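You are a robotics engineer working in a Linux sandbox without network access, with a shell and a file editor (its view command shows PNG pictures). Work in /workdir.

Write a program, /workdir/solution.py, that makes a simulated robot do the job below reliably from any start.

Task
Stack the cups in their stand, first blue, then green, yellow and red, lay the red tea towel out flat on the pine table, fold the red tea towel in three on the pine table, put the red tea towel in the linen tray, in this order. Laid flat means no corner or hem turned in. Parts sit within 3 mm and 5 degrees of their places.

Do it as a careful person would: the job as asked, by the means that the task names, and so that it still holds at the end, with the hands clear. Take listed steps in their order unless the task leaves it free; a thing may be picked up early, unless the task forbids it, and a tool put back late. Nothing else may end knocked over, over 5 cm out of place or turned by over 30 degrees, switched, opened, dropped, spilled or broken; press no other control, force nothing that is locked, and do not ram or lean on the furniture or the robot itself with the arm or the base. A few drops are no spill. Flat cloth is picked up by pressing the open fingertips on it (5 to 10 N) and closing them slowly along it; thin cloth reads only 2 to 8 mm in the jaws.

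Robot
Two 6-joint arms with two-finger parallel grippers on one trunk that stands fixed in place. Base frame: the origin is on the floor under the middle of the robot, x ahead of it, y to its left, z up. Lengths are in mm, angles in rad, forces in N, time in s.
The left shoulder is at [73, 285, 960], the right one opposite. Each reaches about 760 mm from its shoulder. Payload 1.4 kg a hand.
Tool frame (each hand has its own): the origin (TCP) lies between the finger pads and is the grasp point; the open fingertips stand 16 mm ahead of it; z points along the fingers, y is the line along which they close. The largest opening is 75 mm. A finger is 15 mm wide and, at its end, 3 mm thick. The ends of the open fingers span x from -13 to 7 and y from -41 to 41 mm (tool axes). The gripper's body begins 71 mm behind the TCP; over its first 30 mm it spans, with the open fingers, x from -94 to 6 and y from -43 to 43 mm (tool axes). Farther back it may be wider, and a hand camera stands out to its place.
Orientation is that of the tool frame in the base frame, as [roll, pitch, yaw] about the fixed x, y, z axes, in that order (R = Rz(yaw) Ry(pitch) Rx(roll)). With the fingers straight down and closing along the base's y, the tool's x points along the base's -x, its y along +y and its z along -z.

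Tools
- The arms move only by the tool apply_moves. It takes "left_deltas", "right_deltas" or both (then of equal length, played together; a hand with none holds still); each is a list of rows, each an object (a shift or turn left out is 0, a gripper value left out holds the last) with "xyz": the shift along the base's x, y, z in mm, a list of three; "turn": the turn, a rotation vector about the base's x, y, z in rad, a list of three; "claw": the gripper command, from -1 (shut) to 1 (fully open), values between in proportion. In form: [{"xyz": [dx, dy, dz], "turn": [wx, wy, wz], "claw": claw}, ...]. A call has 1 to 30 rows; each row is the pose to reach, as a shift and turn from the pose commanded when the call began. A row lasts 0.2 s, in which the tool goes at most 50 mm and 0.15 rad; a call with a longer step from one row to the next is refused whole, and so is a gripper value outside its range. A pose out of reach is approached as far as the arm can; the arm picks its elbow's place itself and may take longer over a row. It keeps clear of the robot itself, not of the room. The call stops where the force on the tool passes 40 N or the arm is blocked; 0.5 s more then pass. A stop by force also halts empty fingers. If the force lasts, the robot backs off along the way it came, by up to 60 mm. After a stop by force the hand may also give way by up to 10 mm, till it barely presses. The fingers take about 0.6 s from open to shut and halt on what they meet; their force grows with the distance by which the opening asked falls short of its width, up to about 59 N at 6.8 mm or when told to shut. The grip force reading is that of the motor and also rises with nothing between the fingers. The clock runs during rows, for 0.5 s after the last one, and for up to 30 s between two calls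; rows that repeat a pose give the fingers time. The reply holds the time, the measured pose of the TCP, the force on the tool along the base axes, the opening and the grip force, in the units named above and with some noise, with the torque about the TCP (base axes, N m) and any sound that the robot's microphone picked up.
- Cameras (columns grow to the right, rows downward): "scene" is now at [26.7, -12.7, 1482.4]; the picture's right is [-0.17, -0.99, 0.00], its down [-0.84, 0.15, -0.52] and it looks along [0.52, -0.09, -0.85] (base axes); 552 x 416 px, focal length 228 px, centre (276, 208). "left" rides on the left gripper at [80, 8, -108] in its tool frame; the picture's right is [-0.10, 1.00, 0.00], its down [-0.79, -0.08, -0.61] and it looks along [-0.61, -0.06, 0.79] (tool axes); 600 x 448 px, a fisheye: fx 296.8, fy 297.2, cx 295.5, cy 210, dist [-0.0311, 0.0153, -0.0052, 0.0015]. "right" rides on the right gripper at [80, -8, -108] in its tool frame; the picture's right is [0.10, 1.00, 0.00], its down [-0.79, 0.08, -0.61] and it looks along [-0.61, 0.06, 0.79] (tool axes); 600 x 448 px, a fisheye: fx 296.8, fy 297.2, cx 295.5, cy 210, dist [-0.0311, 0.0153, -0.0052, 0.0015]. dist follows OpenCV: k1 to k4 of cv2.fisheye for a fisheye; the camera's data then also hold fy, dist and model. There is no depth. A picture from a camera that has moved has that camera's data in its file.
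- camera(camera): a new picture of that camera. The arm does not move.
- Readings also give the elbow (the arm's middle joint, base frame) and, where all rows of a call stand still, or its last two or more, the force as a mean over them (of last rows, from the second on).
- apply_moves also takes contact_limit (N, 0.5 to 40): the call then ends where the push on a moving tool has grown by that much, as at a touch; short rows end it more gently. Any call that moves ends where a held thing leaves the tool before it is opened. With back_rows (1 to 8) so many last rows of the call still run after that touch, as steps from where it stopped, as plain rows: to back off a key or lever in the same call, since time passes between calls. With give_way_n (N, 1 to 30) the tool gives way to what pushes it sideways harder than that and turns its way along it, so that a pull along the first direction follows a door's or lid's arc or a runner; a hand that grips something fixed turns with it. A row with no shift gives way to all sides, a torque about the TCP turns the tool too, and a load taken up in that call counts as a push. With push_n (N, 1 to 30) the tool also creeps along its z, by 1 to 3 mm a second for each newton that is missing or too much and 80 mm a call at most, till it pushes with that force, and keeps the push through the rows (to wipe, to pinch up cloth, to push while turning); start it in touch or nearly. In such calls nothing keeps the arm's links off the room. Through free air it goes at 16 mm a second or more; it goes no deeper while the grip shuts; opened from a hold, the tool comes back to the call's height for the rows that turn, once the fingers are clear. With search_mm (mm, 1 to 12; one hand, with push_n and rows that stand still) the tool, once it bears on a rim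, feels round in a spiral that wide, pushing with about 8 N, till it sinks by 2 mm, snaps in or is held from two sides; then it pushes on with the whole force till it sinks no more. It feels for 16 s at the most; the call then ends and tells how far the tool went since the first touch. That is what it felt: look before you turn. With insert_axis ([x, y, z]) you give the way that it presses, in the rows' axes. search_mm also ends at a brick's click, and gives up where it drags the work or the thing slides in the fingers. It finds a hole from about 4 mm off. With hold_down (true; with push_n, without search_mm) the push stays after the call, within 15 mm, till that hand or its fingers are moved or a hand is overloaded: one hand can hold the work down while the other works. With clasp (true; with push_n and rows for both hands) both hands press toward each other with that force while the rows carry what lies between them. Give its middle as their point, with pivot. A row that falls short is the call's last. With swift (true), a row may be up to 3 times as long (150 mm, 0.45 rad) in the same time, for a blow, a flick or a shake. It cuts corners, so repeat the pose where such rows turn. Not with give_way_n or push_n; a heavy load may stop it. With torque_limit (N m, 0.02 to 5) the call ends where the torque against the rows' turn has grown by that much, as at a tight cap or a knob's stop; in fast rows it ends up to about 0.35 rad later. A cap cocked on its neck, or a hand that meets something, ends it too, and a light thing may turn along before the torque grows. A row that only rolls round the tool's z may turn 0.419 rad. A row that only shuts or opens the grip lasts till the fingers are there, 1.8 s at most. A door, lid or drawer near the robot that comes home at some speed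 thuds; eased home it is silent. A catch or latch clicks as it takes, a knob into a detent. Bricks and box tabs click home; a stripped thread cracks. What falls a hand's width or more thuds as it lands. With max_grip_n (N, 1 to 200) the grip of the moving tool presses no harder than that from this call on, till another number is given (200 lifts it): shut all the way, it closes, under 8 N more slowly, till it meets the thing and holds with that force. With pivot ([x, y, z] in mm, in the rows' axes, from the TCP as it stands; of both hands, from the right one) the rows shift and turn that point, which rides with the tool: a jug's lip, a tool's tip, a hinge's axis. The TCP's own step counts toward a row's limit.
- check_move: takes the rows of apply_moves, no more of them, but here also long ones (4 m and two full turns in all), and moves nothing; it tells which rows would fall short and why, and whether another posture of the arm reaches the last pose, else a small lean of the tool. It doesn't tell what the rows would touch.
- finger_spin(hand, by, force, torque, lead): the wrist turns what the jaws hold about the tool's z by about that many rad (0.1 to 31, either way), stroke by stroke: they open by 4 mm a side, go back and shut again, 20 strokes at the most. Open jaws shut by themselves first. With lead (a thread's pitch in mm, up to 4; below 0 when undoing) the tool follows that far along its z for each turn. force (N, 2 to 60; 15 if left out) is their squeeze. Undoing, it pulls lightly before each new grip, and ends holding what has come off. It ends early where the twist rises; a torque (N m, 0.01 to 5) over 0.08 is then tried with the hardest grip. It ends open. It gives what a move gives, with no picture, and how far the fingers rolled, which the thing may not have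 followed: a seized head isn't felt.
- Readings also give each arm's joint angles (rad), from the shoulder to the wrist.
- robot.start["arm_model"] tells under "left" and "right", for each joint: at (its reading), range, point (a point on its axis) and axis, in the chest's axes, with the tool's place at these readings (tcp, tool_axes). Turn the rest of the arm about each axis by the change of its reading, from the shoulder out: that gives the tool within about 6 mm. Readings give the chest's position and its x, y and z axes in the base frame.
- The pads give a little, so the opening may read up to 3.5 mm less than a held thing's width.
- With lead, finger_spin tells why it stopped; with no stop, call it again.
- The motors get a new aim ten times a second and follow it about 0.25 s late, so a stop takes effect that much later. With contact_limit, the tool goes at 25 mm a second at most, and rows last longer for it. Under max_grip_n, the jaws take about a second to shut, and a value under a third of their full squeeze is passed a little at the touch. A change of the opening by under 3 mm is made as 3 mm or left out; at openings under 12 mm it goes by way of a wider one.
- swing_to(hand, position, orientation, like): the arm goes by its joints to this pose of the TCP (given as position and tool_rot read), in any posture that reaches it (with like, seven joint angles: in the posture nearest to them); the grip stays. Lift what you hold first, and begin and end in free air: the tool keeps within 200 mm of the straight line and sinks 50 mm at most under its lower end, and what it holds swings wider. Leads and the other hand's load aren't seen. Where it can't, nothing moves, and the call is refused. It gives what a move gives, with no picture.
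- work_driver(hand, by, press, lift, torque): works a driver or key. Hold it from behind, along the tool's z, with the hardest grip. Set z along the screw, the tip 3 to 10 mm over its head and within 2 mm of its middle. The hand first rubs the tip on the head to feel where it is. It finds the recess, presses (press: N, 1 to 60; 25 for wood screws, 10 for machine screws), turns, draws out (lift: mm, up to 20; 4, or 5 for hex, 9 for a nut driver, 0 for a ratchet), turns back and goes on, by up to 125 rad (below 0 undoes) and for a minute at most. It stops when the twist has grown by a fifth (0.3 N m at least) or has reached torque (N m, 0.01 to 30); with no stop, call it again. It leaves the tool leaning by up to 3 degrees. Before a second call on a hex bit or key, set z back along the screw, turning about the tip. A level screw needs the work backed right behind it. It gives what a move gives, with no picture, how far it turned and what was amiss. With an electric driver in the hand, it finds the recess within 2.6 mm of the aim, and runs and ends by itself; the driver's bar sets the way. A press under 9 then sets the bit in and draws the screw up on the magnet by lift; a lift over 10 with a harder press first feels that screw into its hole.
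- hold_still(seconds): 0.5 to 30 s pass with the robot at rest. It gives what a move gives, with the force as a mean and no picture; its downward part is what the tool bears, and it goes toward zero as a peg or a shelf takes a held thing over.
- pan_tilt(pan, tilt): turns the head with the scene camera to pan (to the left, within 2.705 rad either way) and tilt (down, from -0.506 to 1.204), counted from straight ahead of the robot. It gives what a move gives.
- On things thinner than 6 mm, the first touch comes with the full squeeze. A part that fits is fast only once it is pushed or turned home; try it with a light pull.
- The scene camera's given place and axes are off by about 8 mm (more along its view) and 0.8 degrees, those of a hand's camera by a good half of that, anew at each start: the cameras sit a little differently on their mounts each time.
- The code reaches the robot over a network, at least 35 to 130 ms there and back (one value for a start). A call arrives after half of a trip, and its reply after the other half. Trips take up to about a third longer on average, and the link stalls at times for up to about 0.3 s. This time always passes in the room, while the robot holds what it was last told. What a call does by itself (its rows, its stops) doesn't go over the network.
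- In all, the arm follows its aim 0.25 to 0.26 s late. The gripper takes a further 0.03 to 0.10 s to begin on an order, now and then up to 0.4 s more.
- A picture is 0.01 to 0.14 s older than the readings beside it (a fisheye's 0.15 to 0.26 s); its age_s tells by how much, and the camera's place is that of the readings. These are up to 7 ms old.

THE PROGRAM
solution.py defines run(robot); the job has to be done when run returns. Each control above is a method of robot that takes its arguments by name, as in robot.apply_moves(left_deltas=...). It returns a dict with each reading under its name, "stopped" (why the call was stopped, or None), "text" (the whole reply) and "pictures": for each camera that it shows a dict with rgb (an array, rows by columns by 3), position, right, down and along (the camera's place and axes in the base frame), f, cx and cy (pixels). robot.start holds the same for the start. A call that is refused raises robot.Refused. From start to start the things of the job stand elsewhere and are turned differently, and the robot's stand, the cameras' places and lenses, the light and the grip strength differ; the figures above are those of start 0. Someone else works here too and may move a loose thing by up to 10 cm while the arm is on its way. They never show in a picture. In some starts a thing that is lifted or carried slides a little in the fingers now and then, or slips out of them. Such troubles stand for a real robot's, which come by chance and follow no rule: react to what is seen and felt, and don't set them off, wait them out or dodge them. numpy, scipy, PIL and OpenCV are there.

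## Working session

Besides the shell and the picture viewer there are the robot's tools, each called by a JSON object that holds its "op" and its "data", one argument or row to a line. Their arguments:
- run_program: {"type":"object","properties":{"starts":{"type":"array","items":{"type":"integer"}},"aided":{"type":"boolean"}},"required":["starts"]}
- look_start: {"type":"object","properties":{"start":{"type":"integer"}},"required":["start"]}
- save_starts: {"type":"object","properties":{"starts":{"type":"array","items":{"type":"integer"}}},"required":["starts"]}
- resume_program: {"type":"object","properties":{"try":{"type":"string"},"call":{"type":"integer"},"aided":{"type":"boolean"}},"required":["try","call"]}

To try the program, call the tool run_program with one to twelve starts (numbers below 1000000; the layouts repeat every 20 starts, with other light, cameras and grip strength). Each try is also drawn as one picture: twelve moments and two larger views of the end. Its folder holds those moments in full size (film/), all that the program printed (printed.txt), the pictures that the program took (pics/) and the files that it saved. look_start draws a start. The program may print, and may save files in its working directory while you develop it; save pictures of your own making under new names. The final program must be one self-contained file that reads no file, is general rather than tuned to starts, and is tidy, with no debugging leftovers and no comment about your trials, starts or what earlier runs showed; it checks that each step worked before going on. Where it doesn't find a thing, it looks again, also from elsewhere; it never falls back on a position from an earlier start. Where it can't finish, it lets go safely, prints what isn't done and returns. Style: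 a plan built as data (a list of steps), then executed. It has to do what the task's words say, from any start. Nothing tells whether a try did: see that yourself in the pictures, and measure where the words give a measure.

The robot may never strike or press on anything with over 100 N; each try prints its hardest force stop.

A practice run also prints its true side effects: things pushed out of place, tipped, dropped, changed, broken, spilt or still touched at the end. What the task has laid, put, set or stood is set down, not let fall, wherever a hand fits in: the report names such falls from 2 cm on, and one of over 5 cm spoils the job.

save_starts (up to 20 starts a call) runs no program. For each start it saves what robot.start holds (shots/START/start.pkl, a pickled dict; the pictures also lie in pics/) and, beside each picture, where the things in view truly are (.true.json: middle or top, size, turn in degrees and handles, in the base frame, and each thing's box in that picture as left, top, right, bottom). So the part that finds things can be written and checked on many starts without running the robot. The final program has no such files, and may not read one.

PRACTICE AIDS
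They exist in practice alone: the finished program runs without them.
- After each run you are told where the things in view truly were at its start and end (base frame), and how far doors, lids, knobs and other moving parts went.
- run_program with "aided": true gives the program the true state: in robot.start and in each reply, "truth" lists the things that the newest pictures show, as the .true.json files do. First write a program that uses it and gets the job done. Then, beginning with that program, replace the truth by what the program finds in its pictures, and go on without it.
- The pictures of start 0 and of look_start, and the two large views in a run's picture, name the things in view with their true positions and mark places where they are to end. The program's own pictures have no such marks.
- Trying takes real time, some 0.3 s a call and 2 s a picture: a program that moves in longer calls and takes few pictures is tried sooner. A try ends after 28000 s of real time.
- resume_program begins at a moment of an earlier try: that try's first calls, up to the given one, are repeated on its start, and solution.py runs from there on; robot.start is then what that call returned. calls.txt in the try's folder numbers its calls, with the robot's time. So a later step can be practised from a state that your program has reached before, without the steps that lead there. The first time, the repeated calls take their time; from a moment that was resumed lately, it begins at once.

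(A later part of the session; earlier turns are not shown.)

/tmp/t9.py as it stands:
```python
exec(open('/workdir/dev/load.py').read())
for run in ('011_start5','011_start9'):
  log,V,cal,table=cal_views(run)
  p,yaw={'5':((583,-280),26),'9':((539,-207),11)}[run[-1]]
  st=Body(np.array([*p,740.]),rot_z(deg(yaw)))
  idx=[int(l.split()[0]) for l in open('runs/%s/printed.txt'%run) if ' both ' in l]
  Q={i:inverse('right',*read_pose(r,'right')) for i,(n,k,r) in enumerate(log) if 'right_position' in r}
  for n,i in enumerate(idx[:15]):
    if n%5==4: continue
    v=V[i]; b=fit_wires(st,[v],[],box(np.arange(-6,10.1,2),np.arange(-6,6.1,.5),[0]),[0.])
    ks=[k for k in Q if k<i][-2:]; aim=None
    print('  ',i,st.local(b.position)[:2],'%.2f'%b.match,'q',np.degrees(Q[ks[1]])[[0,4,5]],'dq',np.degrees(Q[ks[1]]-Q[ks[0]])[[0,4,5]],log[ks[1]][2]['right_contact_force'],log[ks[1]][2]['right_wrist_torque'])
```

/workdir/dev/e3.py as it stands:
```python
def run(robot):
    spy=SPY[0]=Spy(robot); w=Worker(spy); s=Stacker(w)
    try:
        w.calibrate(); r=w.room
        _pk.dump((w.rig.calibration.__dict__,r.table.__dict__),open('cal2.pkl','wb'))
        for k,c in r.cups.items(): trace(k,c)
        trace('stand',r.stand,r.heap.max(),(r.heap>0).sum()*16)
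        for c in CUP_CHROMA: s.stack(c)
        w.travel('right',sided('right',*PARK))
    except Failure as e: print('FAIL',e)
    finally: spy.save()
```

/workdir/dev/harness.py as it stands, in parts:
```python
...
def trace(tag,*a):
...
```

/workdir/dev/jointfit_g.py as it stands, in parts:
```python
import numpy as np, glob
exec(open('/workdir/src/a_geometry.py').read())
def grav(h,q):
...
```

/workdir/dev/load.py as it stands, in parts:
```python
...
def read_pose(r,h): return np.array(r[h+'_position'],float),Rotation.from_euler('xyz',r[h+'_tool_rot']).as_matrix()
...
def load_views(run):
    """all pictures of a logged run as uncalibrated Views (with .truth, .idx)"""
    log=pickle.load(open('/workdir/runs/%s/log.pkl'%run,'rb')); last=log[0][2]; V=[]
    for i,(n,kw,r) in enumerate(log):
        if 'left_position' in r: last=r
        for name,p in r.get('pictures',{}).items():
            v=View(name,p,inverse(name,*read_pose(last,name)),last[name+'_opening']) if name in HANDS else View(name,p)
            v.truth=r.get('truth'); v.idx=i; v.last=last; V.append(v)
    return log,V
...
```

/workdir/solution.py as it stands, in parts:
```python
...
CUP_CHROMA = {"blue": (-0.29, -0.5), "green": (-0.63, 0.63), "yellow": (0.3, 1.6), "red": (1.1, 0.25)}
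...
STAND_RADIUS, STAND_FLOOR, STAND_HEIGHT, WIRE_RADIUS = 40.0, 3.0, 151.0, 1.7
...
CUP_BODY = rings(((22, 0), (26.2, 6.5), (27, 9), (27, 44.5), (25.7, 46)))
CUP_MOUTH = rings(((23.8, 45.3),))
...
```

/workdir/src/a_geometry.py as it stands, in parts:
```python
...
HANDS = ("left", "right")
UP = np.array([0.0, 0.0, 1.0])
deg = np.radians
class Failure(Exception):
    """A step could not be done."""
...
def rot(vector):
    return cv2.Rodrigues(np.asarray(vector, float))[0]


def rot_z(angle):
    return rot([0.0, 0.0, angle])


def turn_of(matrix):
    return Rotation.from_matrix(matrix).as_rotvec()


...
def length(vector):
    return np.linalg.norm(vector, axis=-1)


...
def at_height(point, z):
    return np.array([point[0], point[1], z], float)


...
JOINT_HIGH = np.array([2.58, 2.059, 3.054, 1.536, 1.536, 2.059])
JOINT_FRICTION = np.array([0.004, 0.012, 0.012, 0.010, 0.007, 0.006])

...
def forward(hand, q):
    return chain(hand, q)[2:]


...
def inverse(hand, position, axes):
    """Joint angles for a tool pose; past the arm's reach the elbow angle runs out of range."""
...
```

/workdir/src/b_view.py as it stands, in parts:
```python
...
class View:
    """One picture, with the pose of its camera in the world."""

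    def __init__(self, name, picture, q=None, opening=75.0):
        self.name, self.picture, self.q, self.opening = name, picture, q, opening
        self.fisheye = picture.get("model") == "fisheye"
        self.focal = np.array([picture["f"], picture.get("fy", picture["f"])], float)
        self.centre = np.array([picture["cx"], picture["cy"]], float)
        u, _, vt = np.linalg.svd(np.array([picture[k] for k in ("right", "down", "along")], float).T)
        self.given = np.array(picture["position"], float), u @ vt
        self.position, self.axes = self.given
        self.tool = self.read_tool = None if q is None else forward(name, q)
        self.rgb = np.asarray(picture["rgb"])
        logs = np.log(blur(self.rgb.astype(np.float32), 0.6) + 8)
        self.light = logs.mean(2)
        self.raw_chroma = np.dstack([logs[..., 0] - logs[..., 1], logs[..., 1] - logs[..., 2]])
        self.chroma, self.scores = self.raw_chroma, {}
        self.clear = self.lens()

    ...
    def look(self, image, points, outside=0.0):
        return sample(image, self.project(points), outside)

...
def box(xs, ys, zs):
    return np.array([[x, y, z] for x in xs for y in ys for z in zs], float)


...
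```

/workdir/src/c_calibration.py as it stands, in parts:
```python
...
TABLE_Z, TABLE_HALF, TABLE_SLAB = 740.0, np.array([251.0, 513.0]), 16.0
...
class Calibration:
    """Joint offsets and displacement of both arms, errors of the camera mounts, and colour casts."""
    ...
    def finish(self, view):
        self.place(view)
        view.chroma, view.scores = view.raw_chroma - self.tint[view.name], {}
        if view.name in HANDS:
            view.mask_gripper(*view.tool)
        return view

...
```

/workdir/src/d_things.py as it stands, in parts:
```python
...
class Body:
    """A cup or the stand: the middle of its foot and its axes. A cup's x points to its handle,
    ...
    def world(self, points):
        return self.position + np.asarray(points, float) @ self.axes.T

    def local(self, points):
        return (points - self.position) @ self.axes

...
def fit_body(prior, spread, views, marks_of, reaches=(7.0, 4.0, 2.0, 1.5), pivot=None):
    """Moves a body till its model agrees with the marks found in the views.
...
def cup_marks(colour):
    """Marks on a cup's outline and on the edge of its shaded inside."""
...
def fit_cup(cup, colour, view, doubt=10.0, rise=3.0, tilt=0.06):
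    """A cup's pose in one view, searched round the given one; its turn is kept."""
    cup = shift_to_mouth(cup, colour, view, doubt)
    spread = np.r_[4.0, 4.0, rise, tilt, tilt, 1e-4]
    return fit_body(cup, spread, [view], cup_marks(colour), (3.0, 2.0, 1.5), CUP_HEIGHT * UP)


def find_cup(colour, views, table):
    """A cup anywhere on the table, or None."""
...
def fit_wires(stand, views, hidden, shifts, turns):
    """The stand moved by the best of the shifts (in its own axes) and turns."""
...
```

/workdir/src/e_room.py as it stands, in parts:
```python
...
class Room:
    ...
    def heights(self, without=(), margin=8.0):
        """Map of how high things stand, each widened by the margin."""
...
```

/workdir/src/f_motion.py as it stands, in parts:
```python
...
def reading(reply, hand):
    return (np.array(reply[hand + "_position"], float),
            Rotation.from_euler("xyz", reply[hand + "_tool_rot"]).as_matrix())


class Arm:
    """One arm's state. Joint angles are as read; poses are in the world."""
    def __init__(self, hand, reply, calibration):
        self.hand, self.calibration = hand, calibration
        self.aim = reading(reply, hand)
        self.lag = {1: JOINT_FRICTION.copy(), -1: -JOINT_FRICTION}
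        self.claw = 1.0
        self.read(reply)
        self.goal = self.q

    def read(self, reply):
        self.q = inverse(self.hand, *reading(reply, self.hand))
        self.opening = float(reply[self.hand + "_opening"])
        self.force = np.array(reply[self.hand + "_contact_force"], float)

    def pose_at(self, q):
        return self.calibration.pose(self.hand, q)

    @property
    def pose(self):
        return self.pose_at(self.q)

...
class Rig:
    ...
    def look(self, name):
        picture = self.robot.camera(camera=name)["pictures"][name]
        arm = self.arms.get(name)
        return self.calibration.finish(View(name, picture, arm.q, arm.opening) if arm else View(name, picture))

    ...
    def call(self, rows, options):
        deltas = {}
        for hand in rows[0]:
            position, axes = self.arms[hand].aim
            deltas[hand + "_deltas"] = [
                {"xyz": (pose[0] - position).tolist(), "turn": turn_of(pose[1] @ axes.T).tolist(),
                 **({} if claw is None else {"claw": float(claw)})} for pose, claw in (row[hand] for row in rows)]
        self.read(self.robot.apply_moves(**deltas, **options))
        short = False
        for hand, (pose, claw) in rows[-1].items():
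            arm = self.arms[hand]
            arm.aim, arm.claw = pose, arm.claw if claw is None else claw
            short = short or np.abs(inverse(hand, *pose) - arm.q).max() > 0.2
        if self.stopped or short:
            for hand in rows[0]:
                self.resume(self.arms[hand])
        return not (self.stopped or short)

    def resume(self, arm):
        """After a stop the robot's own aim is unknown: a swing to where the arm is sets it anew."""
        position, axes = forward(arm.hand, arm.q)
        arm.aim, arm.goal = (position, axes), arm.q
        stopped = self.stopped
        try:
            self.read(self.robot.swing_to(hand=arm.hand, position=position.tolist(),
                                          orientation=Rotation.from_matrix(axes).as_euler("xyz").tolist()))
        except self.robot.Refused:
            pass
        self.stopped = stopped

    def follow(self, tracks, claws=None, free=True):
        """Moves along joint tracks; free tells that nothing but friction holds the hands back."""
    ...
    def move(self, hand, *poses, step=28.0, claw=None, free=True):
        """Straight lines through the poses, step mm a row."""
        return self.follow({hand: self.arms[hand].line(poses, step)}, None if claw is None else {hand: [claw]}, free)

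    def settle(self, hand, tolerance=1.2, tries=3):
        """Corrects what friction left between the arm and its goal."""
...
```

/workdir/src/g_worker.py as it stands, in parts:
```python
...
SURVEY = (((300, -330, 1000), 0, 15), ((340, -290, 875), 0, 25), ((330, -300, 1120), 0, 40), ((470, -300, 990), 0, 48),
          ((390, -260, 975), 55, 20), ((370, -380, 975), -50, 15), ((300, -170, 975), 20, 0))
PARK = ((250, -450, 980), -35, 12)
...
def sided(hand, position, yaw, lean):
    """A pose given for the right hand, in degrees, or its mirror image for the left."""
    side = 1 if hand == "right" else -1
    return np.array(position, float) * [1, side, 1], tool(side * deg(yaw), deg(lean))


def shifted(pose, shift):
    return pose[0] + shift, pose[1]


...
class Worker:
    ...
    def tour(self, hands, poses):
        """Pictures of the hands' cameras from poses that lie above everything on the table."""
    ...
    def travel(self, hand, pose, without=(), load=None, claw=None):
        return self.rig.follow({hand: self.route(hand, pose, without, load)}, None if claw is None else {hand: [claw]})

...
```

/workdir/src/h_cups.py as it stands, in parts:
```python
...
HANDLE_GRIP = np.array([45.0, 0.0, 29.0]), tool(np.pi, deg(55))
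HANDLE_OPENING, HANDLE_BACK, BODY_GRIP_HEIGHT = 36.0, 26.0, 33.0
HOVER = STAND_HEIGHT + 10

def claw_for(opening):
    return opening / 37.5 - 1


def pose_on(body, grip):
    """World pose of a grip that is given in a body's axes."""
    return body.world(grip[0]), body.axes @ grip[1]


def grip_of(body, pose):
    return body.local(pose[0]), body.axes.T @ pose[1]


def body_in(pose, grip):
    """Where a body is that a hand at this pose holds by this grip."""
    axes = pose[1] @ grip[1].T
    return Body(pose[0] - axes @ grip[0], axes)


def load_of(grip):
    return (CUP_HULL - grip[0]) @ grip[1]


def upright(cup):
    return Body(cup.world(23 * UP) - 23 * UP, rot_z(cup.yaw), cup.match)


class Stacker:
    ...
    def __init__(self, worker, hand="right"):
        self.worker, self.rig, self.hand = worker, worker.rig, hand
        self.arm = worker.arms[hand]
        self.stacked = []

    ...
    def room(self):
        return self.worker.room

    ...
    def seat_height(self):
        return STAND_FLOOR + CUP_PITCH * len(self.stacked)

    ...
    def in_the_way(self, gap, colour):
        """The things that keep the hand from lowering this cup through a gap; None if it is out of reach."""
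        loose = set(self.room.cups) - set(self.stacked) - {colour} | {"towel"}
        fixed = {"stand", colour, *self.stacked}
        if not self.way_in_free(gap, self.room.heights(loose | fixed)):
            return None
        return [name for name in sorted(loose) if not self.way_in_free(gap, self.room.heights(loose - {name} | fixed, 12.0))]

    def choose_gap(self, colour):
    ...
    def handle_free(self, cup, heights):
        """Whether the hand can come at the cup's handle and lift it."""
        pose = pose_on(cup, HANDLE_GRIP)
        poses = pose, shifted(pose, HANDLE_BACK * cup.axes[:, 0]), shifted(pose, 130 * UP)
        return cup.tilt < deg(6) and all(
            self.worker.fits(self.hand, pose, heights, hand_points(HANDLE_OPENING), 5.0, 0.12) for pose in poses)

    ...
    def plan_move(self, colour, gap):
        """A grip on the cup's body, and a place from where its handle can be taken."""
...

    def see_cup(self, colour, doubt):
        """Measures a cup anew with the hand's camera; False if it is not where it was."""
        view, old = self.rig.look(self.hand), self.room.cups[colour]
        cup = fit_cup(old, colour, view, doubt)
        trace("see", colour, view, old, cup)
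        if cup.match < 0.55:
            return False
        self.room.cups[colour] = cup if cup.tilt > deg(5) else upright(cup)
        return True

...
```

```bash
cd /workdir; python3 - <<'EOF'
s=open('src/a_geometry.py').read()
s=s.replace('JOINT_FRICTION = np.array([0.004, 0.012, 0.012, 0.010, 0.007, 0.006])','JOINT_FRICTION = np.array([0.0067, 0.012, 0.012, 0.010, 0.007, 0.006])\nSHOULDER_PLAY = 0.0027')
open('src/a_geometry.py','w').write(s)
s=open('src/b_view.py').read()
s=s.replace('''    def __init__(self, name, picture, q=None, opening=75.0):
        self.name, self.picture, self.q, self.opening = name, picture, q, opening
''','''    def __init__(self, name, picture, arm=None):
        self.name, self.picture = name, picture
        if arm:
            self.q, self.opening, self.tool, self.read_tool = arm.q, arm.opening, arm.pose, arm.reading
''').replace('''        self.tool = self.read_tool = None if q is None else forward(name, q)
''','')
open('src/b_view.py','w').write(s)
s=open('src/f_motion.py').read()
s=s.replace('''        self.claw = 1.0
        self.read(reply)
        self.goal = self.q

    def read(self, reply):
        self.q = inverse(self.hand, *reading(reply, self.hand))
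''','''        self.claw = 1.0
        self.yaw = inverse(hand, *self.aim)[0]
        self.read(reply)
        self.goal = self.q

    def drag(self, motor, play):
        """The arm follows the shoulder's upright joint only once the play in it is used up."""
        self.yaw = np.clip(self.yaw, motor - play, motor + play)

    def read(self, reply):
        self.reading = reading(reply, self.hand)
        self.q = inverse(self.hand, *self.reading)
        self.drag(self.q[0], SHOULDER_PLAY)
        self.q[0] = self.yaw
''')
s=s.replace('''        arm = self.arms.get(name)
        return self.calibration.finish(View(name, picture, arm.q, arm.opening) if arm else View(name, picture))''','''        return self.calibration.finish(View(name, picture, self.arms.get(name)))''')
s=s.replace('''            position, axes = self.arms[hand].aim
            deltas''','''            for row in rows:
                self.arms[hand].drag(inverse(hand, *row[hand][0])[0], JOINT_FRICTION[0])
            position, axes = self.arms[hand].aim
            deltas''')
s=s.replace("position, axes = forward(arm.hand, arm.q)\n        arm.aim","position, axes = arm.reading\n        arm.aim")
open('src/f_motion.py','w').write(s)

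s=open('src/h_cups.py').read()
a=s.index('    def see_cup(')
new='''    def see_cup(self, colour, doubt, least=0.55):
        """Measures a cup anew with the hand's camera; False if it is not where it was."""
        view, old = self.rig.look(self.hand), self.room.cups[colour]
        cup = fit_cup(old, colour, view, doubt, tilt=0.1 if doubt else 0.04)
        trace("see", colour, view, old, cup)
        if cup.match < least:
            return False
        self.room.cups[colour] = cup if cup.tilt > deg(5) else upright(cup)
        return True

    def holds(self, widths):
        return not self.rig.stopped and widths[0] < self.arm.opening < widths[1]

    def let_go(self, back=(0, 0, 0)):
        """Opens the hand and takes it up from where it is."""
        self.worker.grip(self.hand, max(self.arm.claw, claw_for(self.arm.opening + 30)))
        pose = shifted(self.arm.pose, back)
        self.rig.move(self.hand, pose, shifted(pose, 55 * UP), step=14.0)

    def set_down(self, colour, grip, place):
        """Carries the cup to a place and stands it there; False if it was lost on the way."""
        pose = pose_on(place, grip)
        carried_there = self.worker.travel(self.hand, shifted(pose, 22 * UP), {colour}, load_of(grip))
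        self.room.cups[colour] = place
        return carried_there and self.rig.move(self.hand, shifted(pose, -4 * UP), step=7.0, free=False)

    def move_cup(self, colour, gap):
        grip, place = self.plan_move(colour, gap)
        self.worker.travel(self.hand, shifted(pose_on(self.room.cups[colour], grip), 55 * UP), claw=1.0)
        if not self.see_cup(colour, 12.0):
            return False
        cup = self.room.cups[colour]
        pose = pose_on(cup, grip)
        self.rig.move(self.hand, shifted(pose, 40 * UP), pose, step=14.0)
        self.rig.settle(self.hand, 2.5, 1)
        grip = grip_of(cup, self.arm.pose)
        trace("grip", self.worker.grip(self.hand, -1.0))
        done = self.holds(BODY_WIDTHS) and self.set_down(colour, grip, place)
        trace("down", done, self.arm.opening, self.arm.pose[0] - pose_on(place, grip)[0])
        self.let_go()
        return done and self.see_cup(colour, 8.0)

    def take_handle(self, colour):
        """Pinches the cup's handle and lifts it; returns the grip, or None."""
        def before():
            cup = upright(self.room.cups[colour])
            return shifted(pose_on(cup, HANDLE_GRIP), HANDLE_BACK * cup.axes[:, 0])

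        self.worker.travel(self.hand, shifted(before(), 115 * UP), claw=1.0)
        if not self.see_cup(colour, 12.0):
            return None
        self.rig.move(self.hand, shifted(before(), 80 * UP), before(), step=20.0, claw=claw_for(HANDLE_OPENING))
        if not self.see_cup(colour, 0.0):
            return None
        cup = upright(self.room.cups[colour])
        self.rig.move(self.hand, pose_on(cup, HANDLE_GRIP), step=8.0)
        self.rig.settle(self.hand, 2.0, 2)
        grip = grip_of(cup, self.arm.pose)
        trace("pinch", self.worker.grip(self.hand, -1.0), grip[0])
        if not self.holds(HANDLE_WIDTHS):
            self.let_go(HANDLE_BACK * cup.axes[:, 0])
            return None
        self.rig.move(self.hand, shifted(self.arm.pose, 30 * UP), step=10.0)
        return grip[0] * [1, 0, 1], HANDLE_GRIP[1]

    def see_held(self, colour, grip, view):
        """The grip as the picture shows it, for the cup may have slid or tipped in the fingers."""
        fits = []
        for pitch in deg([0, 9, -9, 20, -20, 32]):
            guess = body_in(view.tool, (grip[0], rot([0, pitch, 0]) @ grip[1]))
            fits.append(fit_body(guess, np.r_[2.5, 1.5, 2.0, 0.03, 0.05, 1e-4], [view], cup_marks(colour), (6.0, 3.0, 1.5), grip[0]))
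            if fits[-1].match > 0.85:
                break
        cup = max(fits, key=lambda fit: fit.match)
        trace("held", grip_of(cup, view.tool)[0], np.degrees(turn_of(grip_of(cup, view.tool)[1] @ HANDLE_GRIP[1].T)), len(fits))
        return cup

    def see_stand(self, view, held, gap, doubt):
        """Measures the stand by its wires; False if it is not where it was. The lowest cup, which
        the ring in the base centres, tells the stand's distance better than a picture does."""
        hidden = [held.world(CUP_BODY)] + [self.room.cups[name].world(CUP_MOUTH) for name in self.stacked[-1:]]
        shifts = box(np.arange(-doubt, doubt + 0.1, 1.5), np.arange(-doubt, doubt + 0.1, 0.5), [0])
        stand = fit_wires(self.seat(gap, 0), [view], hidden, shifts, deg([0.0] if self.stacked else np.arange(-5, 5.1, 1.25)))
        trace("both", "", view, held, held, self.room.stand, stand)
        if stand.match < 0.15:
            return False
        if self.stacked:
            off = stand.local(self.room.cups[self.stacked[0]].position)[0]
            stand.position = stand.world([off - np.clip(off, -0.7, 0.7), 0, 0])
        self.room.stand = Body(stand.position, stand.axes @ rot_z(-gap * np.pi / 2))
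        return True

    def insert(self, colour, grip, gap):
        """Lowers the held cup between the wires; False if it was lost or could not go in."""
        def over(height, back=0.0):
            seat = self.seat(gap, height)
            return shifted(pose_on(seat, grip), back * seat.axes[:, 0])

        if not self.worker.travel(self.hand, over(HOVER), {colour}, load_of(grip)):
            return False
        for doubt in (9.0, 3.0, 3.0):
            view = self.rig.look(self.hand)
            held = self.see_held(colour, grip, view)
            if held.match < 0.5 or not self.see_stand(view, held, gap, doubt):
                return False
            grip = grip_of(held, view.tool)
            miss = self.seat(gap, HOVER).local(held.position)
            trace("miss", miss, np.degrees(held.tilt))
            if length(miss[:2]) < 2.5 and held.tilt < deg(2):
                break
            self.rig.move(self.hand, over(HOVER), step=8.0)
        height = self.seat_height()
        if not self.rig.move(self.hand, over(HOVER - 25), over(height + 11), step=9.0):
            return False
        self.rig.settle(self.hand)
        trace("above", self.seat(gap, height + 11).local(body_in(self.arm.pose, grip).position))
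        self.rig.move(self.hand, over(height - 3), step=4.0, free=False)
        for _ in range(3):
            miss = self.seat(gap, height).local(body_in(self.arm.pose, grip).position)
            trace("seated", miss, self.arm.force)
            if length(miss[:2]) < 1.2 and miss[2] < 3:
                break
            self.rig.follow({self.hand: [self.arm.goal]}, free=False)
        self.room.cups[colour] = Body(at_height(body_in(self.arm.pose, grip).position, TABLE_Z + height), self.seat(gap, 0).axes)
        self.worker.grip(self.hand, claw_for(HANDLE_OPENING))
        self.rig.move(self.hand, over(height, HANDLE_BACK), over(height + 60, HANDLE_BACK + 20), step=12.0)
        view = self.rig.look(self.hand)
        trace("see", colour, view, self.room.cups[colour], fit_cup(self.room.cups[colour], colour, view, 0.0, tilt=0.04))
        self.rig.move(self.hand, over(HOVER, HANDLE_BACK + 20), step=20.0)
        self.stacked.append(colour)
        return True

    def stack(self, colour):
        for _ in range(8):
            gap = self.choose_gap(colour)
            blocking = self.in_the_way(gap, colour)
            trace("stack", colour, gap, blocking)
            if "towel" in blocking:
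                raise Failure("towel in the way")
            if blocking or not self.handle_free(self.room.cups[colour], self.room.heights({colour})):
                if not self.move_cup((blocking + [colour])[0], gap):
                    self.search()
                continue
            grip = self.take_handle(colour)
            if grip is None:
                self.search()
                continue
            if self.insert(colour, grip, gap):
                return
            self.rig.look(self.hand); self.rig.look("scene")
            raise Failure("insert failed")

    def search(self):
        self.worker.travel(self.hand, sided(self.hand, *SURVEY[0]), claw=1.0)
        views = self.worker.tour([self.hand], SURVEY[3:] + (PARK,))
        for colour in set(CUP_CHROMA) - set(self.stacked):
            self.room.cups[colour] = find_cup(colour, views, self.room.table) or self.room.cups[colour]
            trace("found", colour, self.room.cups[colour])
'''
s=s[:a]+new
s=s.replace('HOVER = STAND_HEIGHT + 10','HANDLE_WIDTHS, BODY_WIDTHS = (2.5, 10.0), (47.0, 59.0)\nHOVER = STAND_HEIGHT + 12').replace('return opening / 37.5 - 1','return min(opening / 37.5 - 1, 1.0)')
open('src/h_cups.py','w').write(s)
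s=open('dev/load.py').read()
s=s.replace("""        if 'left_position' in r: last=r
""","""        if i==0: cal=Calibration(); arms={h:Arm(h,r,cal) for h in HANDS}
        if 'left_position' in r:
            for h in HANDS:
                a=arms[h]
                for row in kw.get(h+'_deltas',[]): a.drag(inverse(h,a.aim[0]+row['xyz'],rot(row['turn'])@a.aim[1])[0],JOINT_FRICTION[0])
                if kw.get(h+'_deltas'): a.aim=(a.aim[0]+row['xyz'],rot(row['turn'])@a.aim[1])
                a.read(r)
                if n=='swing_to' and kw['hand']==h: a.aim=a.reading
            last=r
""").replace("v=View(name,p,inverse(name,*read_pose(last,name)),last[name+'_opening']) if name in HANDS else View(name,p)","v=View(name,p,arms.get(name))")
open('dev/load.py','w').write(s)
EOF
dev/build.sh dev/e3.py; python3 /tmp/t9.py | cut -c1-30 | tr '\n' ' '
```

```text
1587 solution.py
   56 [ 3.98 -1.98] 0.57 q [ -    58 [ 3.76 -1.05] 0.54 q [ -    60 [ 1.85 -4.21] 0.53 q [ -    62 [ 1.85 -1.3 ] 0.56 q [ -    86 [ 7.31 -1.5 ] 0.49 q [ -    88 [ 3.96 -1.67] 0.47 q [ -    90 [ 3.24 -1.47] 0.48 q [ -    92 [ 0.53 -1.45] 0.51 q [ -    117 [ 5.73 -3.93] 0.46 q [     119 [ 4.12 -0.53] 0.50 q [     121 [ 3.59 -2.67] 0.48 q [     123 [ 3.59 -1.79] 0.49 q [     55 [ 4.57 -1.91] 0.57 q [10    57 [ 4.14 -0.17] 0.55 q [10    59 [ 3.78 -1.02] 0.53 q [11    61 [ 2.63 -1.23] 0.56 q [11    76 [ 1.82 -3.53] 0.50 q [11    78 [ 2.32 -2.21] 0.49 q [11    80 [ 1.69 -1.26] 0.49 q [11    82 [ 2.68 -0.1 ] 0.51 q [11    97 [ 6.32 -0.04] 0.52 q [13    99 [ 4.97 -1.5 ] 0.45 q [10    101 [3.79 0.55] 0.46 q [11.    103 [ 6.07 -0.48] 0.48 q [1 
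```

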